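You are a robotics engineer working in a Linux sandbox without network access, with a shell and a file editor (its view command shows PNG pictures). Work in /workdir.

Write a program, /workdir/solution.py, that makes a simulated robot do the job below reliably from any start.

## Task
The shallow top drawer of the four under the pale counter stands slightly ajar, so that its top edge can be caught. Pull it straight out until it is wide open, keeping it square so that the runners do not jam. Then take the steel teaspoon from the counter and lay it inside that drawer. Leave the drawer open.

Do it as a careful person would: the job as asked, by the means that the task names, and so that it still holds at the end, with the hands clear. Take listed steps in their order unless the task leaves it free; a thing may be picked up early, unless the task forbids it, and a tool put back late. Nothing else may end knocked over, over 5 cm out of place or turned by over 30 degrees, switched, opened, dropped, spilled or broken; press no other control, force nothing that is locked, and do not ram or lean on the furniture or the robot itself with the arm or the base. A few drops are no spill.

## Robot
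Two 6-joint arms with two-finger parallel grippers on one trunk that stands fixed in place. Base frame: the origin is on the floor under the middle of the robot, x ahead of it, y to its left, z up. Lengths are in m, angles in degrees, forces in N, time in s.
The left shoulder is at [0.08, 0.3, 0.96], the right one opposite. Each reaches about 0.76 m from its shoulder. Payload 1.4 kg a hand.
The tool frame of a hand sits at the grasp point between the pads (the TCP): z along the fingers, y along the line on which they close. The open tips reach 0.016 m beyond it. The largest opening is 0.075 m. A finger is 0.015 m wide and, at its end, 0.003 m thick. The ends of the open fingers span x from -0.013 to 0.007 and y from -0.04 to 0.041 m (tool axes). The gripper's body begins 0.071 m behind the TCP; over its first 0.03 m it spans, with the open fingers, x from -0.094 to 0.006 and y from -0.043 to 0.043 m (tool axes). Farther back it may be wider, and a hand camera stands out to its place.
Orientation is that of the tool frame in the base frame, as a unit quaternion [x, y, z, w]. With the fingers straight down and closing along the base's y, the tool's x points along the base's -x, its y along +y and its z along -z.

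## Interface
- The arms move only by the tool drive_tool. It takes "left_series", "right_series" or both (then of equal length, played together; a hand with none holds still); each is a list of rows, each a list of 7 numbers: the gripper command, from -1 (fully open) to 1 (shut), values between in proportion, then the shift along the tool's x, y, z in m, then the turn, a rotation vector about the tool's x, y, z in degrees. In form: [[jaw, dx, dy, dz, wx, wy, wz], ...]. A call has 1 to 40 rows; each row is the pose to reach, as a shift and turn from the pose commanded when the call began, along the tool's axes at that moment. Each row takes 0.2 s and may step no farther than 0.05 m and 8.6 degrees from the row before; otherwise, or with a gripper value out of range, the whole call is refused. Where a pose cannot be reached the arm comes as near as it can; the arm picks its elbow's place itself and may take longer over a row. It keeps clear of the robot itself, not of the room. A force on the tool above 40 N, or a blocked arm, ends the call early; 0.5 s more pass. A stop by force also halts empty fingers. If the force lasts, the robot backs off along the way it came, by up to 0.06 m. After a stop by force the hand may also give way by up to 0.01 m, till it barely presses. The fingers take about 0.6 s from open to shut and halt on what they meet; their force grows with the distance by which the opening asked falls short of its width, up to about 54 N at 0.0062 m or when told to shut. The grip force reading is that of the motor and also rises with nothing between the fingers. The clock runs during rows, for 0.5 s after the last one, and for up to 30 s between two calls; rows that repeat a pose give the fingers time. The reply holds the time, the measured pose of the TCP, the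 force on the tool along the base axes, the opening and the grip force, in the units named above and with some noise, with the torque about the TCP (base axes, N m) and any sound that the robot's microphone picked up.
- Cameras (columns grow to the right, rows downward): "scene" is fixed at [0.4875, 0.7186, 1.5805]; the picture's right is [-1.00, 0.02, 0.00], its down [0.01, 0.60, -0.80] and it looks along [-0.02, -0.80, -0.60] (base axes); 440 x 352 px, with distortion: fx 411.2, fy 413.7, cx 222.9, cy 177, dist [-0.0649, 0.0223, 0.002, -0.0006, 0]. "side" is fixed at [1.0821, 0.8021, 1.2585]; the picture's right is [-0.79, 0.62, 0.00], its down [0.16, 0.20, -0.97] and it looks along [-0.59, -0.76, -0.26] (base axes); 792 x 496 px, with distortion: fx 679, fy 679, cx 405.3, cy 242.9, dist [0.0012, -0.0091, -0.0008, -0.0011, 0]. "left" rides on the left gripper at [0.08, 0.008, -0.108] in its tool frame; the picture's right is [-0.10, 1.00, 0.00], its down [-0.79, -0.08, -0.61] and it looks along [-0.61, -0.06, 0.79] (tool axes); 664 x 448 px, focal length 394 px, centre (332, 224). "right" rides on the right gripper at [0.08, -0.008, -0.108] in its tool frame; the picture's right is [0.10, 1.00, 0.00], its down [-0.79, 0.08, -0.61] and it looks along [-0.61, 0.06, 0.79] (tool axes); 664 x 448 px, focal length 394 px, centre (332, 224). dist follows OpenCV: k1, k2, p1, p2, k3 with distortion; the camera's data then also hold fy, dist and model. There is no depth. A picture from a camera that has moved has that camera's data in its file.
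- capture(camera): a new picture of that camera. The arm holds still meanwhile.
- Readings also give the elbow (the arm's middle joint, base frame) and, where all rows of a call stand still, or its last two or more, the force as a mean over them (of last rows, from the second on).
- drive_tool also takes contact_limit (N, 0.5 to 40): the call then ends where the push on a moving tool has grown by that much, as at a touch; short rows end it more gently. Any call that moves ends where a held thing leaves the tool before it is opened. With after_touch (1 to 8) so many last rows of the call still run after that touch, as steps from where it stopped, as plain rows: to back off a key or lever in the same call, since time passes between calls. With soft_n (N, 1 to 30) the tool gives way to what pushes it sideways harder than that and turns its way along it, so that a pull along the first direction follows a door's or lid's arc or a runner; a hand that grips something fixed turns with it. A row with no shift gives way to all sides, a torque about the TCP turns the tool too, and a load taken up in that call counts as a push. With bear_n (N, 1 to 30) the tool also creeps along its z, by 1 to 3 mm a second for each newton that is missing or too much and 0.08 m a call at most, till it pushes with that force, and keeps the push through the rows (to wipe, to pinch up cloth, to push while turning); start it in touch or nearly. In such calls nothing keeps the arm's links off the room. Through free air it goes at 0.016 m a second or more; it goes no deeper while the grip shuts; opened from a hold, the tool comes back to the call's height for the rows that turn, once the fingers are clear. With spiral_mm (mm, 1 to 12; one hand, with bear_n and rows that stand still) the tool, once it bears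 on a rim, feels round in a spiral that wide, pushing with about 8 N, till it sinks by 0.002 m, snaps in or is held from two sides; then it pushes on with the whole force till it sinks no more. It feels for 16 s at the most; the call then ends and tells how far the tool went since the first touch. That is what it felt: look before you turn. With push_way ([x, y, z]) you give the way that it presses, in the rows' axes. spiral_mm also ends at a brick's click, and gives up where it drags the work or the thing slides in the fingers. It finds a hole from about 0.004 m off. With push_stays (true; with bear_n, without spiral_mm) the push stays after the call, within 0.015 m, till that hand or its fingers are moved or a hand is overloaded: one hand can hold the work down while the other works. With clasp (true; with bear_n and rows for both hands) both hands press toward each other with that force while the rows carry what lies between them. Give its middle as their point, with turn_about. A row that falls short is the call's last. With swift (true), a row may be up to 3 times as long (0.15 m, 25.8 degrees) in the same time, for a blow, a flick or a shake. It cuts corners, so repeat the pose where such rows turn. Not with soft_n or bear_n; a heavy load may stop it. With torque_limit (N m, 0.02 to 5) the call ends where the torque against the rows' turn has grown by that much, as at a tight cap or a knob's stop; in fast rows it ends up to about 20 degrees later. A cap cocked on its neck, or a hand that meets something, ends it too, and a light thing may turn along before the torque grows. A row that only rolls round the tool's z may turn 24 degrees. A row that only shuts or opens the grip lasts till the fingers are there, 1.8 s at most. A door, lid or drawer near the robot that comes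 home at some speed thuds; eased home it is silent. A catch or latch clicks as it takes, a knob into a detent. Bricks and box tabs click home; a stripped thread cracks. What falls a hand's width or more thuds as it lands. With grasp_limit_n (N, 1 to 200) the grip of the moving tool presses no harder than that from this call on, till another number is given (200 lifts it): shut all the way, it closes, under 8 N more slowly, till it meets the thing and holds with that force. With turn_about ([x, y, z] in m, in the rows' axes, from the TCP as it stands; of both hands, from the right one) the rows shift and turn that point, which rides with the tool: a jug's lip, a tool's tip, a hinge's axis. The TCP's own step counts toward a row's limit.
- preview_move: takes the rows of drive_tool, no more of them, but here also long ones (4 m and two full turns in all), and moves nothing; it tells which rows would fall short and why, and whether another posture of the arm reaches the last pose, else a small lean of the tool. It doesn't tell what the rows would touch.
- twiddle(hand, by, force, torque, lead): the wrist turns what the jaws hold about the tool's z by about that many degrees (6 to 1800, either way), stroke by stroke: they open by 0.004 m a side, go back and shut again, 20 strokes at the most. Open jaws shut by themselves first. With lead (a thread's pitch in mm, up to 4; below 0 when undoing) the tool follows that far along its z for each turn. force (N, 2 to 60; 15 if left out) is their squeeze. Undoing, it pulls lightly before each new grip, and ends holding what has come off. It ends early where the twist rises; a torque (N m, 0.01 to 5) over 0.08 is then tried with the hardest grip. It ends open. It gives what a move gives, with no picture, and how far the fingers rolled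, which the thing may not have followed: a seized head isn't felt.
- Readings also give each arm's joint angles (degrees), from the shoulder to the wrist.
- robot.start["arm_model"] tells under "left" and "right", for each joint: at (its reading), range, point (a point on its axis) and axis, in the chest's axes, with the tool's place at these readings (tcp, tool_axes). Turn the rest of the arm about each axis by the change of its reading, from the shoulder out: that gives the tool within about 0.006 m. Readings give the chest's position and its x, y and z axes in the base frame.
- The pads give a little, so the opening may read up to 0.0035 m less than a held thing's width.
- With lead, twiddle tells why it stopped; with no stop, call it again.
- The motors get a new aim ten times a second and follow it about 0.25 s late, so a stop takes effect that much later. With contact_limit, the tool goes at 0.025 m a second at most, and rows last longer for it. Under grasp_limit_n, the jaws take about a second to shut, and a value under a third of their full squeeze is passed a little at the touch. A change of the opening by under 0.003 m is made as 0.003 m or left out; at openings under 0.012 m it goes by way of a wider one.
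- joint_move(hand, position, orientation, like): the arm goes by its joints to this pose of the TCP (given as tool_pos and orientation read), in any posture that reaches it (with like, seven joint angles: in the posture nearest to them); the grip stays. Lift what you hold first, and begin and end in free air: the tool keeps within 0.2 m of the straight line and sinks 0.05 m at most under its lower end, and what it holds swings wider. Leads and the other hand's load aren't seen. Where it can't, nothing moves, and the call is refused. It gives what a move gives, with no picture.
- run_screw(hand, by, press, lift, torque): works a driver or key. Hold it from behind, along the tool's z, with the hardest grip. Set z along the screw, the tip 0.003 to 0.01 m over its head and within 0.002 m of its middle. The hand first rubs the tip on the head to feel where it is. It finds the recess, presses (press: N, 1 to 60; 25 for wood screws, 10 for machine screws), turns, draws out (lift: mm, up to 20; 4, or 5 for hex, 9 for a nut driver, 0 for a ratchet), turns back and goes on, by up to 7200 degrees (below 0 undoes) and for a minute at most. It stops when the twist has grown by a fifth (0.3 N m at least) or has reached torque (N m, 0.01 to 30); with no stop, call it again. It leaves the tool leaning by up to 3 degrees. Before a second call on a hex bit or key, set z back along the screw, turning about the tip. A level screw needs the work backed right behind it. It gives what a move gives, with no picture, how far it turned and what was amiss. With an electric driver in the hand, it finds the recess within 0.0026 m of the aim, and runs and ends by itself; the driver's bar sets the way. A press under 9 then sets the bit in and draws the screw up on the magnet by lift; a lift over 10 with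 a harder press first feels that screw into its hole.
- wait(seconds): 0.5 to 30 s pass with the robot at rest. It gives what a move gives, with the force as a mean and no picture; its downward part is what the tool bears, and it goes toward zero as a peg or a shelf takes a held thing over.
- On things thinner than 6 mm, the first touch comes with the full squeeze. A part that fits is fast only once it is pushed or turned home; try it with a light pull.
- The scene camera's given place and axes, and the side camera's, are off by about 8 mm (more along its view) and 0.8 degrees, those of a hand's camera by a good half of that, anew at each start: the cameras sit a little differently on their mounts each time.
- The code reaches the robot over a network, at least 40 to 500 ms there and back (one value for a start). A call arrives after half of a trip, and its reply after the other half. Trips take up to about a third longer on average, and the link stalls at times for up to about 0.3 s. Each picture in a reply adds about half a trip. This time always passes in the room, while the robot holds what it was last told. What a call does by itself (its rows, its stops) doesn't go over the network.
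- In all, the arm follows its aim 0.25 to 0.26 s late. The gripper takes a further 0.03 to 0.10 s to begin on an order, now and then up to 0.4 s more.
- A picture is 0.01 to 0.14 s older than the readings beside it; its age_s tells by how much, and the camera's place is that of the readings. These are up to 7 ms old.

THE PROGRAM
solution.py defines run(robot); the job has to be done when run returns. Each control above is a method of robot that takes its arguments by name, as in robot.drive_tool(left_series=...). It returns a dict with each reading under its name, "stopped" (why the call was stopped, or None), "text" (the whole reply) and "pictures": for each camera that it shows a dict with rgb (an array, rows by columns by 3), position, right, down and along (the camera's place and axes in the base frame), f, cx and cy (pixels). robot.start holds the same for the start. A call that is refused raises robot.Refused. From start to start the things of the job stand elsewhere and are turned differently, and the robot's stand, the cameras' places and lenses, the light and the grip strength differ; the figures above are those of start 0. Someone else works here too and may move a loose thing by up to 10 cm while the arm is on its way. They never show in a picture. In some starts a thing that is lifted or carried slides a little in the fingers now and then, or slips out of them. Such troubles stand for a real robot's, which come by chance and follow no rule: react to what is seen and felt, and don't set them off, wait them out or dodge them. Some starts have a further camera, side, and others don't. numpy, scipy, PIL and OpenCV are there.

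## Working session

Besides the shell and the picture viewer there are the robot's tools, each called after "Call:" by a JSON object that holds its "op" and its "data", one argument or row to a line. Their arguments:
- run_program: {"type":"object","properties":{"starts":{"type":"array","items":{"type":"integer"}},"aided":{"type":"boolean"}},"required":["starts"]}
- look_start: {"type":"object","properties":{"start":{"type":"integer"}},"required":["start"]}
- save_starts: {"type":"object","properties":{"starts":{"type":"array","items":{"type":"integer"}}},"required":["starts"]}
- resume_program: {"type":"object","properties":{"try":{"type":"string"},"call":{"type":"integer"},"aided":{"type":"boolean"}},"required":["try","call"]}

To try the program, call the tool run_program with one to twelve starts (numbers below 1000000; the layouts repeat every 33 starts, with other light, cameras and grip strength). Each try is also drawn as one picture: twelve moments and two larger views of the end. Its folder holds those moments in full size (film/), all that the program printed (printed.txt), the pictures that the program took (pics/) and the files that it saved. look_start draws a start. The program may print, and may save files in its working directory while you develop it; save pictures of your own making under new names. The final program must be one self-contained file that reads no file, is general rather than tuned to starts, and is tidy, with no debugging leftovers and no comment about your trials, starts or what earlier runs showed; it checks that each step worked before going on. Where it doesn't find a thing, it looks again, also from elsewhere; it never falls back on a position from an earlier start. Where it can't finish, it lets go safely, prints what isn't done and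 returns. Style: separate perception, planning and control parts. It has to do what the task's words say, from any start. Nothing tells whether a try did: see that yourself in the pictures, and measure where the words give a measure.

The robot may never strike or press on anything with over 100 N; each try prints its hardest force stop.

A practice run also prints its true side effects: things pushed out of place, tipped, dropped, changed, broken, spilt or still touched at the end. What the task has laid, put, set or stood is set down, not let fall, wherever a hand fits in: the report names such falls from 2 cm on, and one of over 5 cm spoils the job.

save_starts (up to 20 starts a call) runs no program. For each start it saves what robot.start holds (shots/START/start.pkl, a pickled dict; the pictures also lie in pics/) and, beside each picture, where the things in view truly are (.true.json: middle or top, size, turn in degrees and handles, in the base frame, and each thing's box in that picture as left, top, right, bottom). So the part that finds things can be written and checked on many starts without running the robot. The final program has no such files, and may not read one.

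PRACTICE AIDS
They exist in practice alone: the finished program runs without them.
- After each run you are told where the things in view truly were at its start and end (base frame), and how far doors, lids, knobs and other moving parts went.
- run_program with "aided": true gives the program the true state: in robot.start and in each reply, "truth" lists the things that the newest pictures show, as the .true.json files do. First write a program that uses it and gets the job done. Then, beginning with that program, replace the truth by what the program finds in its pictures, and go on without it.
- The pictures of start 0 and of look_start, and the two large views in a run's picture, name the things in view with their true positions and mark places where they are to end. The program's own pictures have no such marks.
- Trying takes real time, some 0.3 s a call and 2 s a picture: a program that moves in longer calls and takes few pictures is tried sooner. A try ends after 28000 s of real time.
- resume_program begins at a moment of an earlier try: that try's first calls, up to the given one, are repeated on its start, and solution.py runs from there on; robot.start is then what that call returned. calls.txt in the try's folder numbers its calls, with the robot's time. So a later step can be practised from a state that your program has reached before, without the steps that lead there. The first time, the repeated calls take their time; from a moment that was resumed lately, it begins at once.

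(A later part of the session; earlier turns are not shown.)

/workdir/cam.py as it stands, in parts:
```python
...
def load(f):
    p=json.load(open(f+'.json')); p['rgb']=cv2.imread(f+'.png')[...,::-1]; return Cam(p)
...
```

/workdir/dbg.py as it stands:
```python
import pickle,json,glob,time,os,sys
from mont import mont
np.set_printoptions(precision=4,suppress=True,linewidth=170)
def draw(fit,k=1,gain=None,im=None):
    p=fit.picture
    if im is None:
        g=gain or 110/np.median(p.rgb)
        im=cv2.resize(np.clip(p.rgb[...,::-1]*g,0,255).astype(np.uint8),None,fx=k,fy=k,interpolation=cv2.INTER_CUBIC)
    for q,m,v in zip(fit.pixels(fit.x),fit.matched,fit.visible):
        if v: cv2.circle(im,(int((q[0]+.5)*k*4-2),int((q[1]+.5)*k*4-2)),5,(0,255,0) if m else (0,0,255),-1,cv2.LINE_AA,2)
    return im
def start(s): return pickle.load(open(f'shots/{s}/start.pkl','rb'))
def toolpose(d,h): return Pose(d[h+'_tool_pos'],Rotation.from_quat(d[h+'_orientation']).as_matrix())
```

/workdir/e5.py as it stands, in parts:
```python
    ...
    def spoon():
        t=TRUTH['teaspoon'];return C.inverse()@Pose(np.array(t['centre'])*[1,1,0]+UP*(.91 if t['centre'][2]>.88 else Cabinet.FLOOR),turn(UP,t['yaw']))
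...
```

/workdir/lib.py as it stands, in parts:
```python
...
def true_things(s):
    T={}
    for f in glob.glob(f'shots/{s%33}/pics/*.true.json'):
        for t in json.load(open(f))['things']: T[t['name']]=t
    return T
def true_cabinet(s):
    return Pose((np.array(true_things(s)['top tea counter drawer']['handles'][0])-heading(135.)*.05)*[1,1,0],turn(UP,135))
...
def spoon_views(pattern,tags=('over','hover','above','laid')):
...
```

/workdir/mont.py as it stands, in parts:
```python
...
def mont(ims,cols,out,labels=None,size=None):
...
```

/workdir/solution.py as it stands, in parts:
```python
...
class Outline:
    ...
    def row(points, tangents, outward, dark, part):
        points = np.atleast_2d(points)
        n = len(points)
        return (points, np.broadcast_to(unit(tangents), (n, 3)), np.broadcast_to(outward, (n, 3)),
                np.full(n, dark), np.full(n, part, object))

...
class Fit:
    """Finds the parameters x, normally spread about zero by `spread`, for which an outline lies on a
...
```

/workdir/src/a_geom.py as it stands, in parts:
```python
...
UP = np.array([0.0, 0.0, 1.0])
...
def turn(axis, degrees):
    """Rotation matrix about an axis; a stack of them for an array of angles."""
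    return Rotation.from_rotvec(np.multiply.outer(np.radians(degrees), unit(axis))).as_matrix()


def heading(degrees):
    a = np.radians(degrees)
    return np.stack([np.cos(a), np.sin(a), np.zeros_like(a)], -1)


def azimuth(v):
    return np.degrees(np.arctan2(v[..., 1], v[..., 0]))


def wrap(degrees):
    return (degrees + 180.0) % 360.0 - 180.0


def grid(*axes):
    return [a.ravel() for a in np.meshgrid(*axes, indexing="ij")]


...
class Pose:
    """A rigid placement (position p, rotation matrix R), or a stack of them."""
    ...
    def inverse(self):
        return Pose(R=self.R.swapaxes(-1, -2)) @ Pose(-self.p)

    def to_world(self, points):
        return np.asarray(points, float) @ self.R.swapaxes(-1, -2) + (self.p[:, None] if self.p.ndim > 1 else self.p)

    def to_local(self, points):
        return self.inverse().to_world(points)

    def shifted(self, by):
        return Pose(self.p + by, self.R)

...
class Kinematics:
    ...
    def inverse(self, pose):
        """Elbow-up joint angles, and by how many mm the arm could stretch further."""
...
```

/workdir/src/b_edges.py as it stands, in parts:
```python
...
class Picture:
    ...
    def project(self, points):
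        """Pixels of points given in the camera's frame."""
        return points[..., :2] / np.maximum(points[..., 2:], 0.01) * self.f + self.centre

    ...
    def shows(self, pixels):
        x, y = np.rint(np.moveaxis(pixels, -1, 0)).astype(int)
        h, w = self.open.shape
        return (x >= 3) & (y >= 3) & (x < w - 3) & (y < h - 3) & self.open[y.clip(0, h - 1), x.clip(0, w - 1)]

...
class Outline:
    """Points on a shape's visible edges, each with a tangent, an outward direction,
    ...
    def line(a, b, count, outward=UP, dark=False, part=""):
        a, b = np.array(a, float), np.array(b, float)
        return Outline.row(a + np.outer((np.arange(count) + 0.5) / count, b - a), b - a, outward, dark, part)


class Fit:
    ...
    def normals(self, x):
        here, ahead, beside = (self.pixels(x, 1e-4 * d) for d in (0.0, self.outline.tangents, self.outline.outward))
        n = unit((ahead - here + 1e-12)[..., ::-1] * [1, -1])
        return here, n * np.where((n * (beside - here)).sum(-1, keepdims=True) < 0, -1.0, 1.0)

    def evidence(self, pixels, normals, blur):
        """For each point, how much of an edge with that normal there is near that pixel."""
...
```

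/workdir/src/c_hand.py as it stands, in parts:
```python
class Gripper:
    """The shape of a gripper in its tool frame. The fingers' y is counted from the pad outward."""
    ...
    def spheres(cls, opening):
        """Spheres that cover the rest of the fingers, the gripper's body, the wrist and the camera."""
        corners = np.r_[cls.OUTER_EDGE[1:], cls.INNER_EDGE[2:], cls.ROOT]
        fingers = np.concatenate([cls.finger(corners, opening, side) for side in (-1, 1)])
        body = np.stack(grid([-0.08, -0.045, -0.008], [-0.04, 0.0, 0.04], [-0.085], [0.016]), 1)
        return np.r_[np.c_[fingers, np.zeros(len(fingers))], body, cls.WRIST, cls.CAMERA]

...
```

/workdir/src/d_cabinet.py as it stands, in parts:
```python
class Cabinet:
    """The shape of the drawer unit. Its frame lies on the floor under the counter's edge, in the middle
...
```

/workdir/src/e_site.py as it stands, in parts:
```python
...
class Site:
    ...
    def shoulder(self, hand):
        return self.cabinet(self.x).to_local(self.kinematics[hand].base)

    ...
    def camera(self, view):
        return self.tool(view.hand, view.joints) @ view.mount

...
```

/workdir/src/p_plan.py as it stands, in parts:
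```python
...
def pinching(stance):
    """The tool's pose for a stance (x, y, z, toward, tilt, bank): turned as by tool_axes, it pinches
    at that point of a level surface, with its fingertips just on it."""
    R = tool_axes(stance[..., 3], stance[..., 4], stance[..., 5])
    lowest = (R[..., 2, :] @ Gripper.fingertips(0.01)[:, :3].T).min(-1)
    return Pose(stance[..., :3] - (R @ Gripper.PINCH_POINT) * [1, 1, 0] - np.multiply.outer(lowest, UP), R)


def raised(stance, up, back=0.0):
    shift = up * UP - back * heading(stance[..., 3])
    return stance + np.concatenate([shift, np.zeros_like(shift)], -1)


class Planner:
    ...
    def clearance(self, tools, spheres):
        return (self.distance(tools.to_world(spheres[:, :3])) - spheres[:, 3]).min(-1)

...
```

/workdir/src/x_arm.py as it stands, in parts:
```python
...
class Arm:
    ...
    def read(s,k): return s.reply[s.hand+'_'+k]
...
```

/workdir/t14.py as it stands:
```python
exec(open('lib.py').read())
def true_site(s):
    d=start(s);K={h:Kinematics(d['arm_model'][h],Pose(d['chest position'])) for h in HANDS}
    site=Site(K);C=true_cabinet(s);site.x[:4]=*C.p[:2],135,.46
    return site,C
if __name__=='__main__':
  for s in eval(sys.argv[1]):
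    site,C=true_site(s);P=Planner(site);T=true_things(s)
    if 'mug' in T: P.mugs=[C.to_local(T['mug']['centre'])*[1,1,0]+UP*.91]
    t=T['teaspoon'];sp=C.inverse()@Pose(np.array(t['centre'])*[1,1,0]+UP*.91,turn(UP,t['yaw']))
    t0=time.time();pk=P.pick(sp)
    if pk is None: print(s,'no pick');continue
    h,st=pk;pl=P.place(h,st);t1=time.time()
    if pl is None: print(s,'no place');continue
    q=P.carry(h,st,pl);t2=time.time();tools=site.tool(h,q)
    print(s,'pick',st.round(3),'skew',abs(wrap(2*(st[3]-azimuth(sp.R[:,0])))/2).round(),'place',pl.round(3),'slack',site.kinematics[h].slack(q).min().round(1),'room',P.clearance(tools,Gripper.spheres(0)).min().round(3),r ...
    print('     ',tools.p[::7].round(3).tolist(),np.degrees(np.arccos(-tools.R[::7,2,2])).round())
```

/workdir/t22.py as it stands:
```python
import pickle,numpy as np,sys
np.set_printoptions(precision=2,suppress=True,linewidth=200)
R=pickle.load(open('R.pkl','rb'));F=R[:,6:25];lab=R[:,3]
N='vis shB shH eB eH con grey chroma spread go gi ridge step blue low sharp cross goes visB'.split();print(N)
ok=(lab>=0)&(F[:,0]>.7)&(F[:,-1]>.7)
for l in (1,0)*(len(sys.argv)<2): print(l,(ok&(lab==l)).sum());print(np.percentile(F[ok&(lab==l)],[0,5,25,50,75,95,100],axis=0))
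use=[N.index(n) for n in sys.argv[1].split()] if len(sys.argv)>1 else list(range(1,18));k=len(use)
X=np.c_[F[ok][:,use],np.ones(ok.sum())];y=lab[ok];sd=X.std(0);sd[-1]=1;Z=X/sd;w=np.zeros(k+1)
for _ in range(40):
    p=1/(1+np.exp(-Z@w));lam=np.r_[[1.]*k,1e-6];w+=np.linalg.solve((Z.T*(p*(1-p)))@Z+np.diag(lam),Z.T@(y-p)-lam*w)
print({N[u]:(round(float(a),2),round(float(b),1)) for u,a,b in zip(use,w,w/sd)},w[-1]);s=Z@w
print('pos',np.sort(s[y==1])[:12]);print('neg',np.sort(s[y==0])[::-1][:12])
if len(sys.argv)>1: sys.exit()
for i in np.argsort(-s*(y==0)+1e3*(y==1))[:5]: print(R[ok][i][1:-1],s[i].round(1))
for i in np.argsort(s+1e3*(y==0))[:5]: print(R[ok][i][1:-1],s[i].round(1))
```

View /workdir/v/a.png

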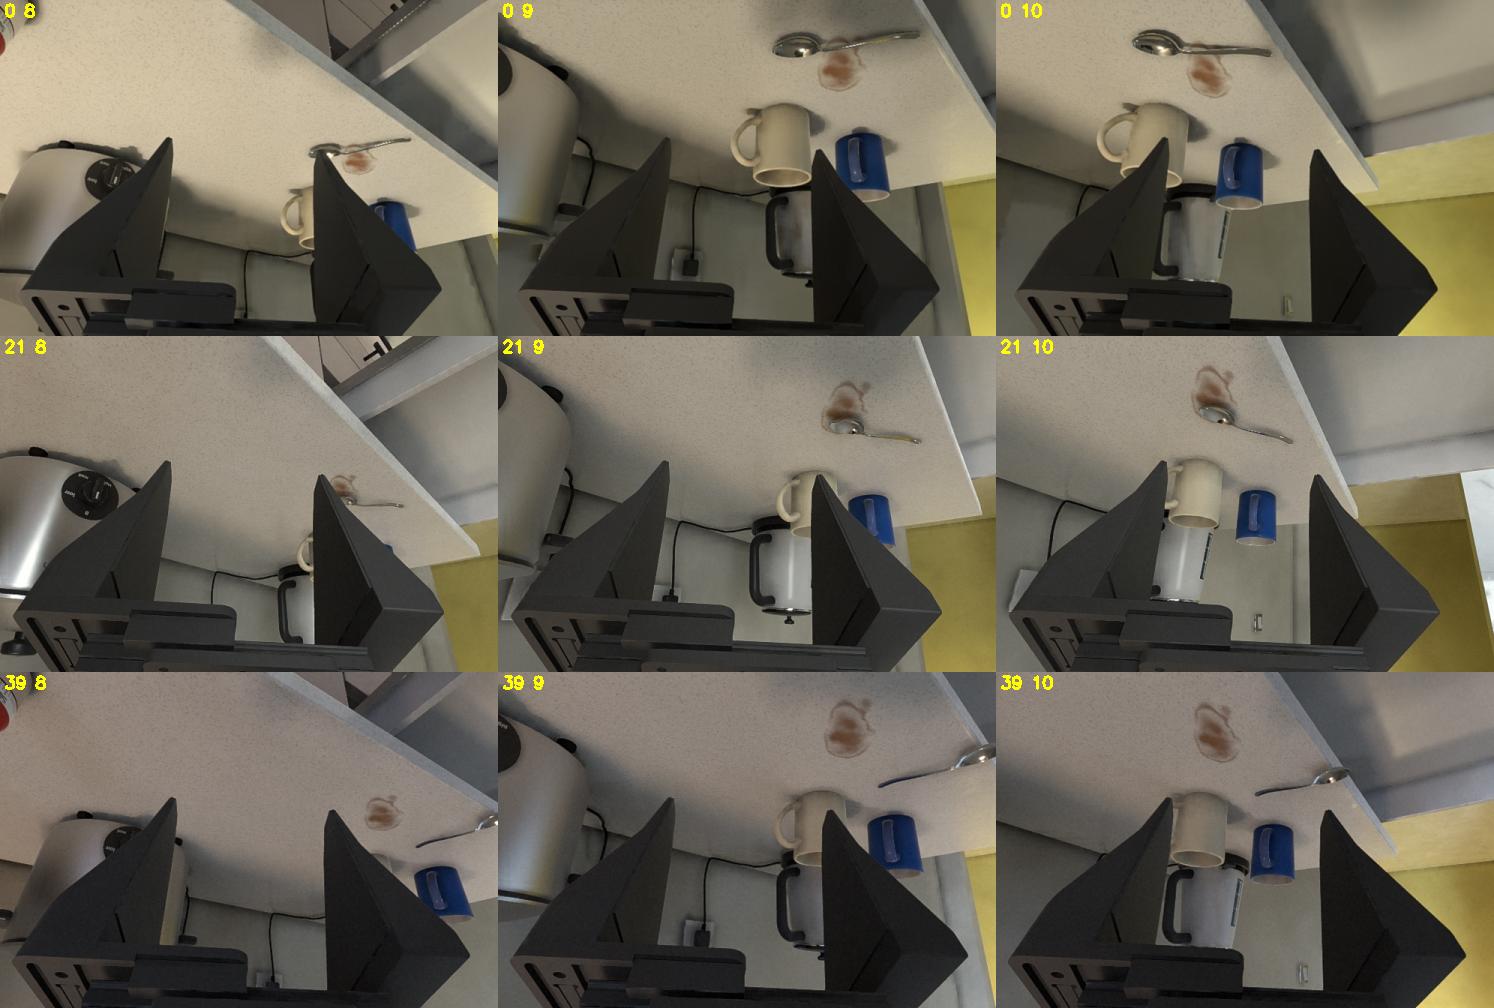

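View /workdir/v/b.png

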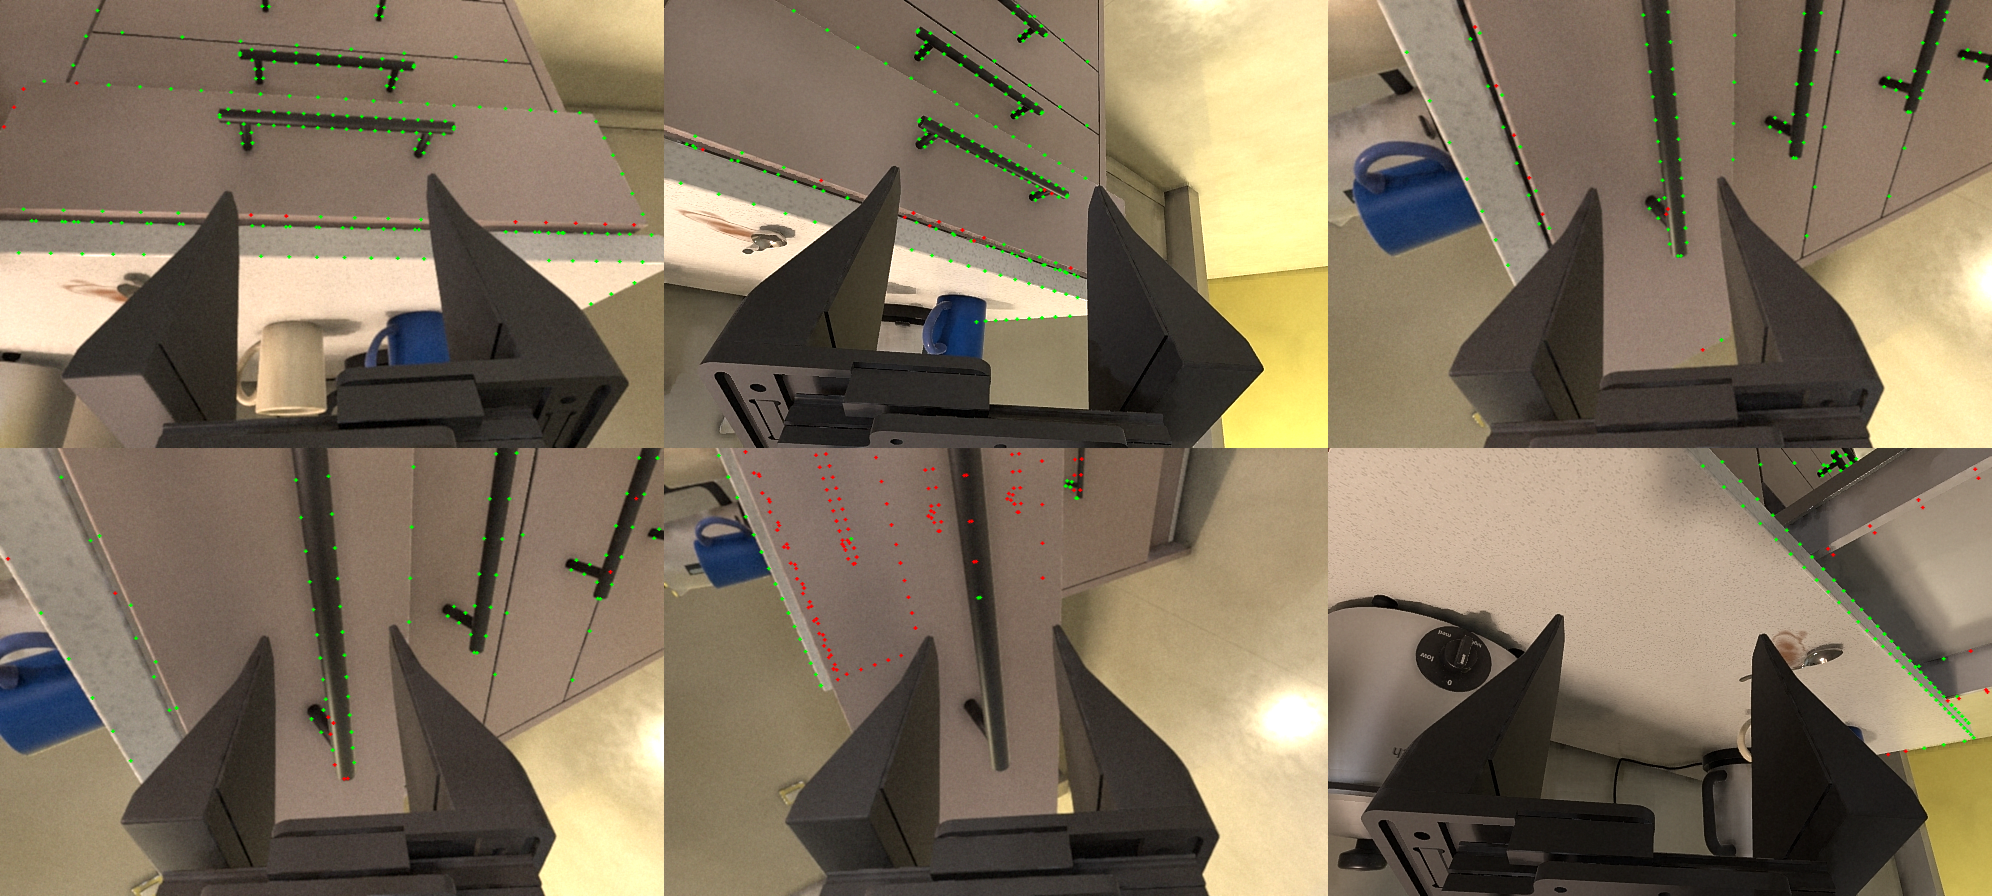

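```bash
cd /workdir && cat > t24.py <<'E'
exec(open('lib.py').read())
for s in range(33):
    T=true_things(s);C=true_cabinet(s)
    if 'mug' not in T: print(s,'none');continue
    m=T['mug'];t=T['teaspoon'];c=C.to_local(m['centre']);sp=C.to_local(t['centre'])
    pts=sp+np.outer(np.linspace(-.07,.07,15),heading(t['yaw']-135))
    print(s,c.round(3),wrap(m['yaw']-135),'spoon',sp[:2].round(3),wrap(t['yaw']-135),'d',np.linalg.norm((c-sp)[:2]).round(3),np.linalg.norm((c-pts)[:,:2],axis=1).min().round(3))
print(m)
ims=[]
for d in spoon_views('runs/00[78]*',('over','hover','above')):
    m=[t for t in d['truth'] if t['name']=='mug']
    if not m or d['i'] not in (10,11): continue
    c=d['C'].to_local(m[0]['centre'])*[1,1,0]+UP*.91;p,cam=d['view'].picture,d['cam']
    px=p.project(cam.to_local(c+UP*.05));
    if not p.shows(px): continue
    k=3;g=110/np.median(p.rgb);im=cv2.resize(np.clip(p.rgb[...,::-1]*g,0,255).astype(np.uint8),None,fx=k,fy=k,interpolation=cv2.INTER_CUBIC)
    r=heading(np.arange(0,360,20.))*.039;yaw=m[0]['yaw']-135
    a=np.radians(np.linspace(-90,90,9))
    H=np.outer(.042+.028*np.cos(a),heading(yaw))+np.outer(.05+.03*np.sin(a),UP)
    for q in p.project(cam.to_local(c+np.r_[r,r+UP*.095,H])): cv2.circle(im,(int((q[0]+.5)*k),int((q[1]+.5)*k)),2,(0,0,255),-1)
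    x,y=np.int32(px*k);im=cv2.copyMakeBorder(im,200,200,200,200,0)[y:y+400,x:x+400];ims.append(im)
mont(ims[:12],4,'v/a.png')
E
python t24.py
```

```text
0 [-0.21   0.177  0.957] 110.0 spoon [-0.061  0.234] 139.0 d 0.159 0.14
1 none
2 [-0.156  0.208  0.957] 110.0 spoon [-0.023  0.272] -75.0 d 0.148 0.146
3 [-0.161  0.208  0.957] 110.0 spoon [-0.029  0.293] 88.0 d 0.157 0.13
4 [-0.159  0.15   0.957] 70.0 spoon [-0.068  0.264] -164.0 d 0.146 0.098
5 none
6 [-0.209  0.11   0.957] 110.0 spoon [-0.048  0.074] 0.0 d 0.165 0.098
7 [-0.21   0.095  0.957] 110.0 spoon [-0.041  0.166] -114.0 d 0.183 0.141
8 [-0.21   0.271  0.957] 110.0 spoon [-0.099  0.421] -158.0 d 0.186 0.132
9 none
10 [-0.159  0.123  0.957] 70.0 spoon [-0.086  0.296] 55.0 d 0.188 0.12
11 [-0.159  0.13   0.957] 70.0 spoon [-0.063  0.355] -138.0 d 0.245 0.183
12 [-0.267  0.207  0.957] 110.0 spoon [-0.094  0.245] -95.0 d 0.177 0.169
13 [-0.159  0.091  0.957] 70.0 spoon [-0.052  0.272] 87.0 d 0.211 0.152
14 none
15 [-0.159  0.114  0.957] 70.0 spoon [-0.101  0.366] -98.0 d 0.258 0.189
16 none
17 none
18 [-0.209  0.139  0.957] 110.0 spoon [-0.033  0.117] -108.0 d 0.177 0.173
19 none
20 [-0.159  0.238  0.957] 70.0 spoon [-0.062  0.483] -104.0 d 0.264 0.195
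21 none
22 [-0.159  0.216  0.957] 70.0 spoon [-0.016  0.279] 95.0 d 0.155 0.147
23 [-0.21   0.128  0.957] 110.0 spoon [-0.053  0.193] -175.0 d 0.17 0.105
24 [-0.21   0.302  0.957] 110.0 spoon [-0.062  0.45 ] 91.0 d 0.209 0.168
25 [-0.21   0.115  0.957] 110.0 spoon [-0.067  0.251] 177.0 d 0.198 0.158
26 none
27 none
28 [-0.159  0.177  0.957] 70.0 spoon [-0.087  0.454] 59.0 d 0.286 0.219
29 [-0.159  0.148  0.957] 70.0 spoon [-0.112  0.446] 165.0 d 0.301 0.3
30 [-0.159  0.203  0.957] 70.0 spoon [-0.05   0.477] 42.0 d 0.295 0.235
31 [-0.209  0.158  0.957] 110.0 spoon [-0.038  0.227] 79.0 d 0.184 0.157
32 [-0.098  0.058  0.957] 70.0 spoon [-0.019  0.281] -86.0 d 0.237 0.175
{'name': 'mug', 'centre': [0.777, -0.169, 0.957], 'size': [0.116, 0.078, 0.095], 'yaw': -155.0, 'tilt': 0, 'foot_top_z': [0.91, 1.005], 'handles': [[0.729, -0.191, 0.965]]}
```

View /workdir/v/a.png

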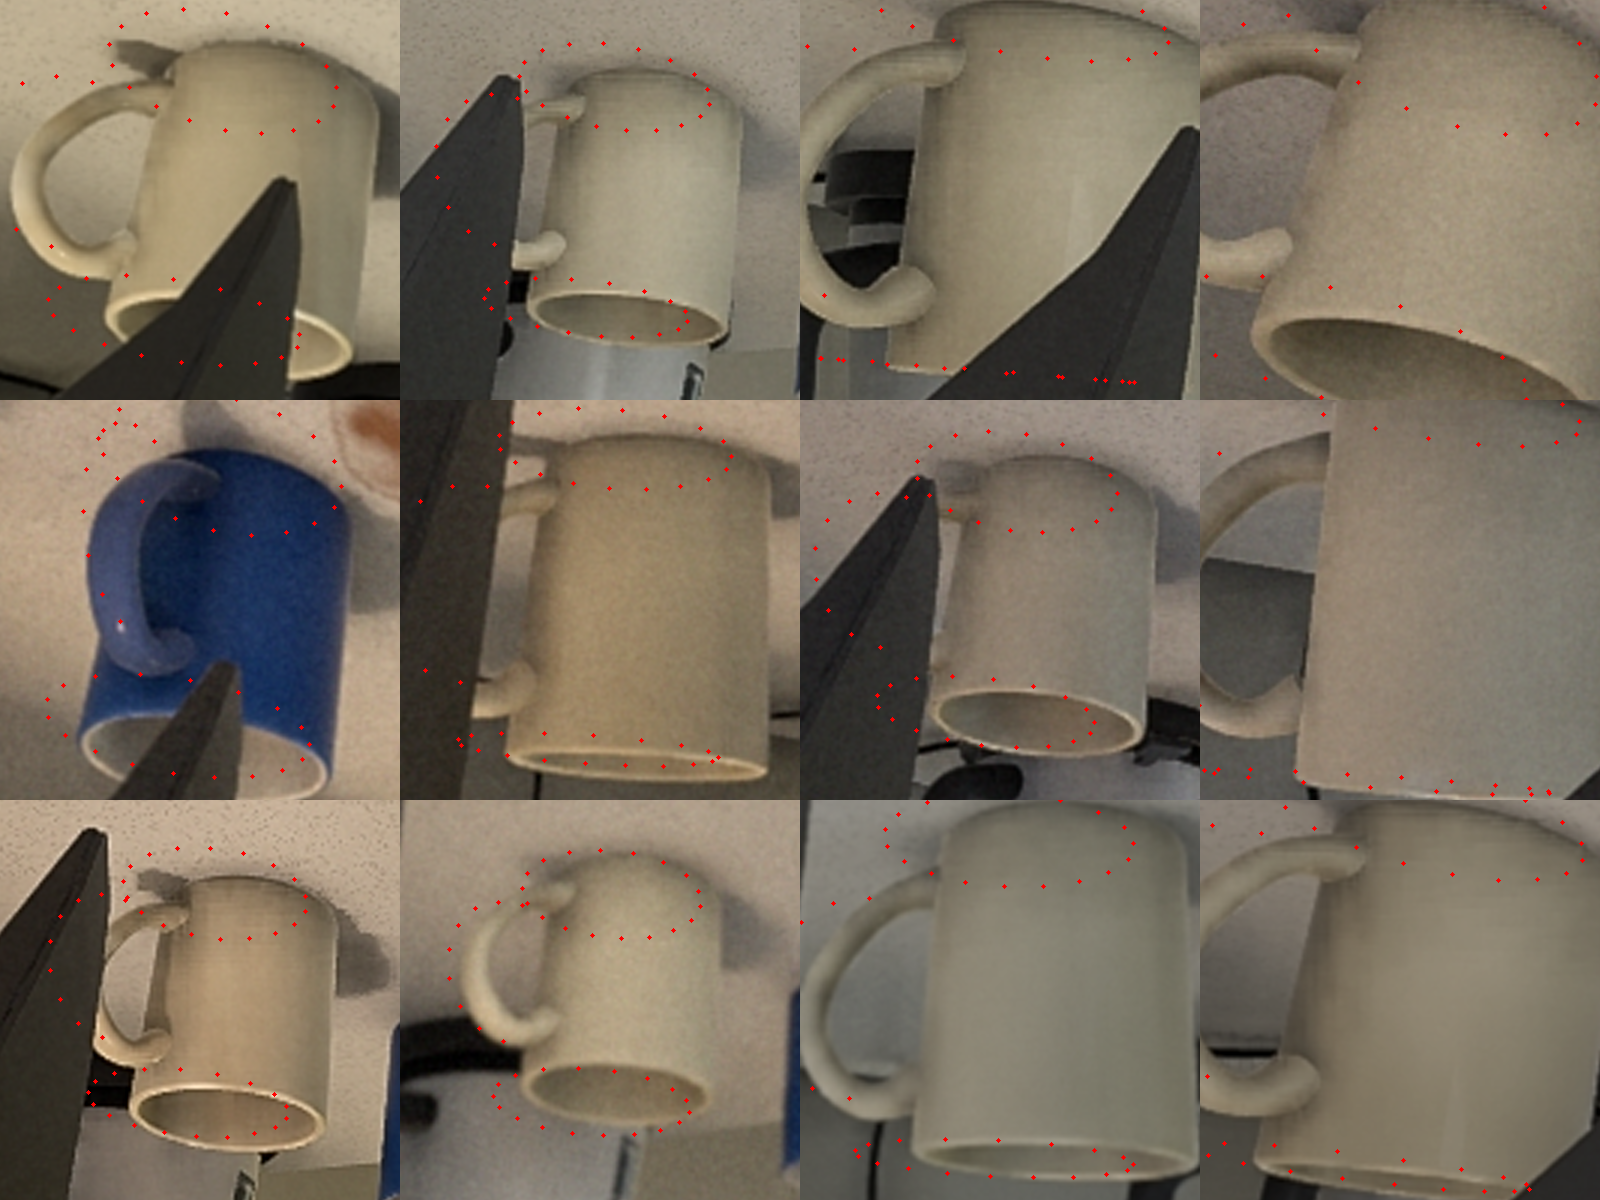

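```bash
cd /workdir && cat > t25.py <<'E'
exec(open('lib.py').read())
class Mug:
    RADIUS, HEIGHT = 0.039, 0.095
    HANDLE = np.array([[0.046, 0.0, 0.08], [0.061, 0.0, 0.079], [0.072, 0.0, 0.062], [0.07, 0.0, 0.042],
                       [0.058, 0.0, 0.025], [0.044, 0.0, 0.018]])
    @classmethod
    def outline(cls):
        rim, foot = heading(np.arange(0.0, 360.0, 15.0)), heading(np.linspace(-55.0, 55.0, 8))
        rows = [Outline.row(cls.RADIUS * rim + cls.HEIGHT * UP, np.cross(UP, rim), rim, False, "rim"),
                Outline.row(0.037 * foot + 0.002 * UP, np.cross(UP, foot), foot, False, "foot")]
        for side in heading(np.array([-84.0, 84.0])):
            rows.append(Outline.line(cls.RADIUS * side + 0.012 * UP, cls.RADIUS * side + cls.HEIGHT * UP, 10, side))
        return Outline(rows)
    @classmethod
    def handle_outline(cls):
        return Outline([Outline.line(a, b, 3) for a, b in zip(cls.HANDLE, cls.HANDLE[1:])])
def support(picture,camera,outline,poses,blur):
    fit = Fit(picture, outline, lambda points, _: (camera.inverse() @ poses).to_world(points), [1.0])
    px,n=fit.normals(None)
    return fit.evidence(px,n,blur).sum(1),picture.shows(px).sum(1)
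import itertools
for run,ds in itertools.groupby(spoon_views('runs/00[78]*',('over',)),lambda d:d['run']):
    ds=list(ds);t0=time.time()
    spots=np.stack(grid(np.arange(-.36,-.03,.004),np.arange(-.28,.6,.004),[Cabinet.TOP]),1)
    E=N=0
    for d in ds:
        e,n=support(d['view'].picture,d['cam'],Mug.outline(),Pose(spots,turn(UP,azimuth(d['cam'].p-spots))),5);E=E+e;N=N+n
    sc=E/(N+30);out=[]
    for k in range(4):
        b=spots[sc.argmax()];yaw=np.arange(0,360,10.);h=0;hn=0
        for d in ds:
            e,n=support(d['view'].picture,d['cam'],Mug.handle_outline(),Pose(b,turn(UP,yaw)),9);h=h+e*(abs(wrap(yaw-azimuth(d['cam'].p-b)))<125);hn=hn+n
        h=h/(hn+15)
        out.append((b[:2].round(3).tolist(),round(float(sc.max()),2),int(N[sc.argmax()]),int(yaw[h.argmax()]),round(float(h.max()),2)));sc[np.linalg.norm(spots-b,axis=1)<.07]=-1
    m=[t for d in ds for t in d['truth'] if t['name']=='mug']
    print(run[5:],len(ds),round(time.time()-t0,1),m and ((ds[0]['C'].to_local(m[0]['centre'])-.019*heading(m[0]['yaw']-135))[:2].round(3),wrap(m[0]['yaw']-135)),'\n   ',out)
E
python t25.py
```

```text
007_start0 3 0.8 (array([-0.203,  0.16 ]), 110.0) 
    [([-0.164, 0.012], 0.59, 98, 60, 0.48), ([-0.2, 0.164], 0.53, 97, 110, 0.53), ([-0.164, 0.092], 0.3, 88, 350, 0.31), ([-0.228, 0.056], 0.26, 82, 60, 0.27)]
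007_start21 3 0.8 (array([-0.203,  0.056]), 110.0) 
    [([-0.164, -0.092], 0.52, 74, 70, 0.44), ([-0.204, 0.056], 0.48, 82, 110, 0.45), ([-0.168, -0.02], 0.23, 66, 50, 0.27), ([-0.232, 0.128], 0.23, 117, 20, 0.2)]
007_start24 3 0.8 (array([-0.203,  0.284]), 110.0) 
    [([-0.168, 0.132], 0.58, 100, 60, 0.42), ([-0.208, 0.28], 0.46, 156, 110, 0.44), ([-0.204, 0.068], 0.31, 97, 90, 0.2), ([-0.248, 0.152], 0.22, 129, 20, 0.24)]
007_start30 3 0.9 (array([-0.203,  0.335]), 110.0) 
    [([-0.168, 0.18], 0.58, 109, 60, 0.45), ([-0.208, 0.332], 0.52, 135, 110, 0.4), ([-0.216, 0.128], 0.35, 114, 80, 0.28), ([-0.316, 0.128], 0.27, 130, 10, 0.3)]
008_start39 3 0.8 (array([-0.202,  0.092]), 110.0) 
    [([-0.16, -0.052], 0.57, 116, 70, 0.5), ([-0.2, 0.092], 0.49, 75, 110, 0.29), ([-0.164, 0.02], 0.3, 102, 0, 0.31), ([-0.248, 0.04], 0.25, 79, 80, 0.17)]
008_start47 3 0.8 (array([-0.202,  0.032]), 110.0) 
    [([-0.164, -0.12], 0.53, 67, 70, 0.41), ([-0.204, 0.028], 0.49, 70, 110, 0.43), ([-0.248, 0.1], 0.27, 112, 0, 0.32), ([-0.164, -0.036], 0.23, 66, 10, 0.25)]
008_start49 3 0.9 (array([-0.203,  0.005]), 110.0) 
    [([-0.16, -0.116], 0.51, 114, 70, 0.49), ([-0.196, 0.024], 0.34, 64, 100, 0.29), ([-0.116, -0.28], 0.25, 58, 110, 0.16), ([-0.08, -0.112], 0.24, 84, 170, 0.34)]
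008_start56 3 0.8 (array([-0.203,  0.11 ]), 110.0) 
    [([-0.164, -0.036], 0.58, 87, 60, 0.42), ([-0.204, 0.112], 0.45, 62, 110, 0.37), ([-0.172, 0.036], 0.24, 67, 350, 0.32), ([-0.356, 0.492], 0.2, 25, 30, 0.31)]
008_start64 3 0.9 (array([-0.202,  0.141]), 110.0) 
    [([-0.168, -0.016], 0.55, 75, 70, 0.44), ([-0.208, 0.136], 0.5, 90, 110, 0.49), ([-0.292, 0.124], 0.27, 119, 30, 0.28), ([-0.172, 0.06], 0.27, 68, 0, 0.24)]
```

```bash
cd /workdir && for f in "low go con" "low go con eH" "low go con eH step" "low go con eH eB" "low go con eB eH spread" "low go con sharp" "low go con sharp step" "low go con sharp grey" "low go con ridge" "low go con ridge step"; do python t22.py "$f" | tail -3; done; python - <<'E'
exec(open('/workdir/lib.py').read())
d=start(0);print(d['arm_model']['right']['range'])
exec(open('/workdir/t14.py').read().split("if __name__")[0])
print([ (s,true_site(s)[0].shoulder('right')[:2].round(2).tolist()) for s in range(33)])
E
```

```text
{'low': (2.94, 16.2), 'go': (-2.6, -137.2), 'con': (1.0, 4.1)} -3.6731143153451797
pos [-2.66 -1.15 -0.84 -0.21 -0.03  0.09  0.22  0.34  0.37  0.41  0.61  1.15]
neg [ 0.33  0.05 -0.72 -0.84 -0.97 -1.08 -1.39 -1.52 -1.68 -1.76 -1.91 -1.91]
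{'low': (2.68, 14.8), 'go': (-2.59, -137.0), 'con': (1.03, 4.2), 'eH': (1.04, 6.2)} -7.057780987734498
pos [-1.87 -1.24 -0.45 -0.39 -0.05  0.2   0.21  0.31  0.62  0.87  1.31  1.5 ]
neg [ 0.43 -0.09 -0.71 -0.92 -0.93 -1.46 -1.52 -1.66 -1.7  -1.99 -2.08 -2.22]
{'low': (2.49, 13.8), 'go': (-2.09, -110.7), 'con': (1.28, 5.2), 'eH': (1.4, 8.2), 'step': (-1.2, -15.7)} -6.618427498302086
pos [-1.29 -1.25 -0.17 -0.15 -0.13  1.08  1.32  1.36  1.5   1.78  1.91  2.21]
neg [-0.69 -1.08 -1.2  -1.49 -1.54 -1.93 -2.01 -2.02 -2.1  -2.23 -2.26 -2.27]
{'low': (1.99, 11.0), 'go': (-2.56, -135.3), 'con': (0.82, 3.4), 'eH': (1.17, 6.9), 'eB': (0.99, 4.9)} -8.225985810782959
pos [-2.47 -1.43 -0.68 -0.31  0.27  0.5   0.62  1.05  1.05  1.2   1.31  1.41]
neg [ 0.79  0.63 -0.68 -0.81 -1.29 -1.63 -1.71 -1.94 -1.99 -2.08 -2.12 -2.21]
{'low': (1.99, 11.0), 'go': (-2.46, -130.1), 'con': (0.8, 3.3), 'eB': (1.02, 5.0), 'eH': (1.15, 6.8), 'spread': (-0.79, -7.5)} -7.546822302973325
pos [-2.52 -0.95 -0.71 -0.16  0.31  0.54  0.8   1.03  1.3   1.38  1.47  1.5 ]
neg [ 0.31  0.13 -0.07 -0.75 -1.38 -1.65 -1.65 -1.85 -2.01 -2.42 -2.48 -2.51]
{'low': (2.53, 14.0), 'go': (-2.61, -137.8), 'con': (0.91, 3.7), 'sharp': (0.69, 5.2)} -5.182764808573579
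pos [-2.75 -1.66 -0.98 -0.25 -0.19  0.14  0.34  0.6   0.63  0.78  0.92  1.63]
neg [ 0.69  0.47 -0.72 -0.93 -0.96 -1.4  -1.53 -1.54 -1.75 -1.98 -1.99 -2.02]
{'low': (2.27, 12.5), 'go': (-2.13, -112.4), 'con': (1.14, 4.7), 'sharp': (1.06, 8.0), 'step': (-1.16, -15.1)} -4.68772219267706
pos [-2.44 -2.   -0.9  -0.37 -0.04  1.15  1.46  1.47  1.63  1.7   1.9   1.93]
neg [-0.2  -0.33 -1.18 -1.31 -1.33 -1.45 -1.72 -2.   -2.05 -2.11 -2.25 -2.3 ]
{'low': (2.46, 13.6), 'go': (-2.47, -130.4), 'con': (0.86, 3.5), 'sharp': (0.7, 5.3), 'grey': (1.31, 5.1)} -4.621317371232148
pos [-2.07 -1.07 -1.07 -0.27  0.01  0.13  0.66  0.73  1.08  1.19  1.46  1.61]
neg [-0.05 -0.07 -0.18 -0.83 -0.96 -1.25 -1.49 -1.64 -1.79 -1.99 -2.09 -2.23]
{'low': (2.88, 15.9), 'go': (-2.54, -134.4), 'con': (0.94, 3.8), 'ridge': (0.38, 8.7)} -4.936858763888501
pos [-2.83 -1.31 -0.96 -0.02  0.08  0.17  0.18  0.46  0.54  0.6   0.61  1.31]
neg [ 0.56  0.03 -0.7  -0.79 -0.95 -1.1  -1.63 -1.69 -1.78 -1.88 -1.96 -1.99]
{'low': (2.77, 15.3), 'go': (-2.09, -110.6), 'con': (1.12, 4.6), 'ridge': (0.45, 10.2), 'step': (-0.98, -12.8)} -3.864771479792685
pos [-2.55 -1.34 -0.86 -0.85 -0.8   1.26  1.35  1.41  1.44  1.63  1.82  1.84]
neg [-0.3  -0.35 -0.85 -1.36 -1.53 -1.64 -1.66 -1.75 -1.77 -1.78 -1.91 -1.97]
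[[-148.0, 173.0], [-88.0, 118.0], [0.0, 0.0], [2.0, 175.0], [-88.0, 88.0], [2.0, 178.0], [-118.0, 118.0]]
[(0, [0.32, 0.66]), (1, [0.27, 0.66]), (2, [0.27, 0.66]), (3, [0.27, 0.66]), (4, [0.27, 0.66]), (5, [0.27, 0.66]), (6, [0.32, 0.61]), (7, [0.32, 0.66]), (8, [0.22, 0.71]), (9, [0.27, 0.71]), (10, [0.32, 0.66]), (11, [0.32, 0.66]), (12, [0.22, 0.61]), (13, [0.27, 0.61]), (14, [0.22, 0.66]), (15, [0.32, 0.61]), (16, [0.27, 0.61]), (17, [0.27, 0.66]), (18, [0.22, 0.66]), (19, [0.22, 0.71]), (20, [0.27, 0.66]), (21, [0.27, 0.71]), (22, [0.32, 0.61]), (23, [0.22, 0.61]), (24, [0.27, 0.76]), (25, [0.32, 0.66]), (26, [0.27, 0.66]), (27, [0.27, 0.66]), (28, [0.27, 0.66]), (29, [0.27, 0.66]), (30, [0.32, 0.71]), (31, [0.32, 0.71]), (32, [0.32, 0.66])]
```

```bash
cd /workdir && cat > t26.py <<'E'
exec(open('t14.py').read().split("if __name__")[0])
def pick(self,spoon,alongs,banks,maxskew=60,hover=True):
    along, aside, tilt,bank = grid(alongs, np.arange(-70.0, 71.0, 5.0), np.arange(20.0, 66.0, 2.5),banks)
    points = spoon.to_world(np.outer(along, [1, 0, 0]));hand='right'
    toward = azimuth(points - self.site.shoulder(hand)) + aside
    askew = np.abs(wrap(2 * (toward - azimuth(spoon.R[:, 0])))) / 2
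    st = np.c_[points, toward, tilt, bank][askew<=maxskew]
    slack = self.slack(hand, *(pinching(raised(st, *by)) for by in ((0, 0), self.ABOVE, self.HOVER)))
    st=st[slack>0]
    if not len(st): return False
    room = self.clearance(pinching(st), Gripper.spheres(self.SPOON_OPENING))
    return bool((room>0.003).any())
rng=np.random.default_rng(0);res=[]
for s in range(33):
    site,C=true_site(s);P=Planner(site);T=true_things(s)
    t=T['teaspoon'];sp=C.inverse()@Pose(np.array(t['centre'])*[1,1,0]+UP*.91,turn(UP,t['yaw']))
    for k in range(30):
        q=sp.shifted(heading(rng.uniform(0,360))*rng.uniform(.04,.1))
        if q.p[0]>-.015: continue
        r=np.linalg.norm((q.p-site.shoulder('right'))[:2])
        if r<.58: res.append([s,r,1,1,1,1,1]);continue
        A=[-.055,-.03,0,.015,.047]
        res.append([s,r,pick(P,q,[0,-.015,-.03],[0]),pick(P,q,A,[0]),pick(P,q,A,[0],45),pick(P,q,A,[-20,0,20]),pick(P,q,A,[-35,-20,0,20,35])])
res=np.array(res);print(len(res),1-res[:,2:].mean(0));print(res[res[:,3]==0].round(3))
E
time python t26.py
```

```text
730 [0.0315 0.0178 0.0247 0.011  0.011 ]
[[ 9.     0.729  0.     0.     0.     1.     1.   ]
 [21.     0.71   0.     0.     0.     1.     1.   ]
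 [21.     0.703  0.     0.     0.     1.     1.   ]
 [21.     0.746  0.     0.     0.     0.     0.   ]
 [21.     0.718  0.     0.     0.     0.     0.   ]
 [21.     0.698  0.     0.     0.     1.     1.   ]
 [21.     0.731  0.     0.     0.     0.     0.   ]
 [21.     0.72   0.     0.     0.     0.     0.   ]
 [21.     0.741  0.     0.     0.     0.     0.   ]
 [21.     0.726  0.     0.     0.     0.     0.   ]
 [21.     0.732  0.     0.     0.     0.     0.   ]
 [21.     0.736  0.     0.     0.     0.     0.   ]
 [21.     0.706  0.     0.     0.     1.     1.   ]]
real	0m52.408s
user	0m47.174s
sys	0m3.251s
```

```bash
cd /workdir && python - <<'E'
import json,glob
for s in (0,12):
  for f in sorted(glob.glob(f'shots/{s}/pics/*scene.true.json')):
    d=json.load(open(f))
    for t in d['things']:
        if 'drawer' in t['name']: print(t)
    print({k:v for k,v in d.items() if k!='things'})
E
cat runs/008_start45/printed.txt | cut -c1-220 | grep -v '^ *$' | head -40
```

```text
{'name': 'top tea counter drawer', 'centre': [0.886, -0.196, 0.787], 'handles': [[0.713, -0.023, 0.805]], 'moves': 'slides', 'axis': [-0.71, 0.71, 0.0], 'now': 0.05, 'shut_open': [0.0, 0.475], 'box': [2, 161, 200, 318]}
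{'time_s': 0.0}
{'name': 'top tea counter drawer', 'centre': [0.78, -0.161, 0.787], 'handles': [[0.607, 0.012, 0.805]], 'moves': 'slides', 'axis': [-0.71, 0.71, 0.0], 'now': 0.05, 'shut_open': [0.0, 0.475], 'box': [133, 156, 177, 306]}
{'time_s': 0.0}
  look 1 cal innov [ 5.7 -7.6  0.3] [0.  0.9 0.4] share 0.94 217 open 0.0501
  look 2 cal innov [-0.2 -2.3  0.4] [-0.  -0.1  0.1] share 0.92 168 open 0.0503
  look 3 cal innov [-15.3   1.1  -4.1] [2.3 0.4 1.1] share 0.96 169 open 0.0502
  look 4 cal innov [ 1.8 -0.2 -0.4] [ 0.  -0.1  0.2] share 0.96 142 open 0.0502
  look 5 pull innov [ 0.8 -1.  -3. ] [-0.2 -0.6  0.5] share 0.83 79 open 0.0502
  look 6 pull innov [ 0.7  0.  -0.6] [ 0.  -0.1  0.1] share 0.91 81 open 0.0502
  l t 58.9 n 34 at [ 0.4319 -0.0046  0.8006] q [-29.  29. 151. -27.  30.  39.] F [-1.2, -0.2, 0.6] op 0.0111 58.0 stopped in row 34 (left hand): the force on the tool passed its limit at 40 N (the readings are from after
  l t 60.0 n 1 at [ 0.4317 -0.0045  0.8007] q [-29.  29. 151. -27.  30.  39.] F [-0.6, 0.2, 0.1] op 0.0461 0.0  {'stops so far': '1, the hardest at 40 N'}
  l t 61.6 n 4 at [ 0.4764 -0.0012  0.821 ] q [-39.  22. 149.  -1.  27.  21.] F [1.5, -3.0, -4.0] op 0.0461 0.1  {'stops so far': '1, the hardest at 40 N'}
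  look 7 pull innov [-1.4  4.7  0.2] [-0.1  0.1 -0.2] share 0.86 60 open 0.4347
  l t 66.0 n 13 at [ 0.5536 -0.101   1.0855] q [-26.  -3.  86.  72.  89.  -0.] F [-0.7, -1.2, -3.5] op 0.0461 0.1  {'stops so far': '1, the hardest at 40 N'}
  l t 67.0 n 1 at [ 0.5534 -0.101   1.0855] q [-26.  -3.  86.  72.  89.  -0.] F [0.2, 0.7, -1.9] op 0.0461 0.0  {'stops so far': '1, the hardest at 40 N'}
  l t 70.3 n 13 at [ 0.5131 -0.0016  0.8482] q [-48.  20. 141.  28.  25.  -1.] F [0.6, -2.6, 1.2] op 0.0461 0.1  {'stops so far': '1, the hardest at 40 N'}
  look 8 pull innov [-0.2  1.6 -0.7] [-0.2  0.1 -0.2] share 0.79 75 open 0.4342
  l t 72.7 n 3 at [ 0.4668 -0.0024  0.8248] q [-38.  23. 148.  -5.  25.  23.] F [-2.1, 1.3, 2.9] op 0.0461 0.0  {'stops so far': '1, the hardest at 40 N'}
  l t 73.7 n 1 at [ 0.4673 -0.001   0.8217] q [-38.  24. 148.  -4.  25.  23.] F [0.2, -1.3, 2.4] op 0.0461 0.1  {'stops so far': '1, the hardest at 40 N'}
  look 9 pull innov [ 0.1 -0.   0.6] [-0.1  0.1  0. ] share 0.91 61 open 0.4341
  l t 76.2 n 4 at [0.4323 0.0029 0.803 ] q [-30.  30. 150. -24.  28.  37.] F [-0.1, 2.2, 3.8] op 0.0461 0.1  {'stops so far': '1, the hardest at 40 N'}
  l t 77.6 n 1 at [0.4322 0.003  0.8023] q [-30.  30. 150. -24.  28.  37.] F [-1.5, -0.7, 1.1] op 0.0112 58.1  {'stops so far': '1, the hardest at 40 N'}
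  l t 79.0 n 3 at [0.4324 0.0019 0.8028] q [-30.  30. 146. -16.  27.  33.] F [-0.1, 0.5, 1.1] op 0.0112 57.6 stopped in row 3 (left hand): the force on the tool passed its limit at 62 N (the readings are from after the s
  l t 80.3 n 1 at [0.4327 0.0024 0.8028] q [-30.  30. 146. -16.  27.  33.] F [2.0, -0.5, -0.9] op 0.0462 0.0  {'stops so far': '2, the hardest at 62 N'}
  l t 81.9 n 4 at [0.4788 0.0028 0.8228] q [-40.  25. 143.  11.  26.  13.] F [0.8, -1.4, -3.5] op 0.0462 0.1  {'stops so far': '2, the hardest at 62 N'}
  look 10 pull innov [-0.4  1.1  0.1] [-0.  -0.  -0.2] share 0.88 84 open 0.4327
  l t 86.4 n 13 at [ 0.5517 -0.099   1.0857] q [-26.  -4.  87.  71.  89.   0.] F [-2.8, 0.6, -3.8] op 0.0462 0.1  {'stops so far': '2, the hardest at 62 N'}
  l t 87.4 n 1 at [ 0.5515 -0.099   1.0857] q [-26.  -4.  87.  71.  89.   0.] F [-0.8, 1.0, -2.4] op 0.0462 0.0  {'stops so far': '2, the hardest at 62 N'}
  l t 90.8 n 13 at [ 0.5124 -0.0028  0.8491] q [-48.  20. 140.  28.  25.  -1.] F [1.0, -1.8, 1.9] op 0.0462 0.1  {'stops so far': '2, the hardest at 62 N'}
  look 11 pull innov [-0.1  0.7 -0.4] [-0.1  0.1 -0.2] share 0.79 75 open 0.4325
  l t 93.2 n 3 at [ 0.4652 -0.0014  0.8232] q [-38.  24. 148.  -5.  25.  23.] F [-0.6, 3.5, 2.1] op 0.0462 0.0  {'stops so far': '2, the hardest at 62 N'}
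  look 12 pull innov [ 0.5 -0.2  0.4] [-0.   0.   0.1] share 0.94 63 open 0.4322
  l t 95.8 n 4 at [0.4297 0.0018 0.8045] q [-30.  30. 150. -26.  28.  39.] F [-0.9, 1.8, 1.7] op 0.0462 0.0  {'stops so far': '2, the hardest at 62 N'}
  l t 97.0 n 1 at [0.4298 0.0018 0.8022] q [-30.  30. 150. -27.  28.  39.] F [-2.3, -0.2, 1.1] op 0.0112 58.1  {'stops so far': '2, the hardest at 62 N'}
  l t 98.4 n 3 at [0.4326 0.0004 0.8027] q [-30.  30. 147. -18.  27.  34.] F [-0.5, 1.0, 0.8] op 0.0112 58.2 stopped in row 3 (left hand): the force on the tool passed its limit at 49 N (the readings are from after the s
  l t 99.5 n 1 at [0.4325 0.0001 0.8027] q [-30.  30. 147. -19.  27.  34.] F [1.5, 1.2, -0.9] op 0.0462 0.1  {'stops so far': '3, the hardest at 62 N'}
  l t 101.1 n 4 at [0.4781 0.0012 0.8222] q [-40.  25. 143.   9.  25.  14.] F [2.4, -1.2, -3.4] op 0.0462 0.0  {'stops so far': '3, the hardest at 62 N'}
  look 13 pull innov [-0.4  1.   0.4] [ 0.  -0.  -0.2] share 0.93 70 open 0.4331
  l t 105.6 n 13 at [ 0.551  -0.0986  1.0858] q [-25.  -4.  87.  71.  89.   0.] F [-1.4, 0.9, -1.4] op 0.0462 0.0  {'stops so far': '3, the hardest at 62 N'}
  l t 106.6 n 1 at [ 0.5508 -0.0986  1.0859] q [-25.  -4.  87.  71.  89.   0.] F [-0.4, 0.4, -2.2] op 0.0462 0.2  {'stops so far': '3, the hardest at 62 N'}
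  l t 109.9 n 13 at [ 0.5132 -0.0027  0.8495] q [-49.  19. 140.  27.  25.  -0.] F [0.8, 1.3, 0.4] op 0.0462 0.0  {'stops so far': '3, the hardest at 62 N'}
  look 14 pull innov [-0.2  0.4 -0.2] [-0.1  0.  -0.1] share 0.74 70 open 0.4331
  l t 112.4 n 3 at [ 0.4672 -0.0009  0.8225] q [-38.  24. 147.  -4.  25.  22.] F [-1.4, 2.2, 2.1] op 0.0462 0.0  {'stops so far': '3, the hardest at 62 N'}
```

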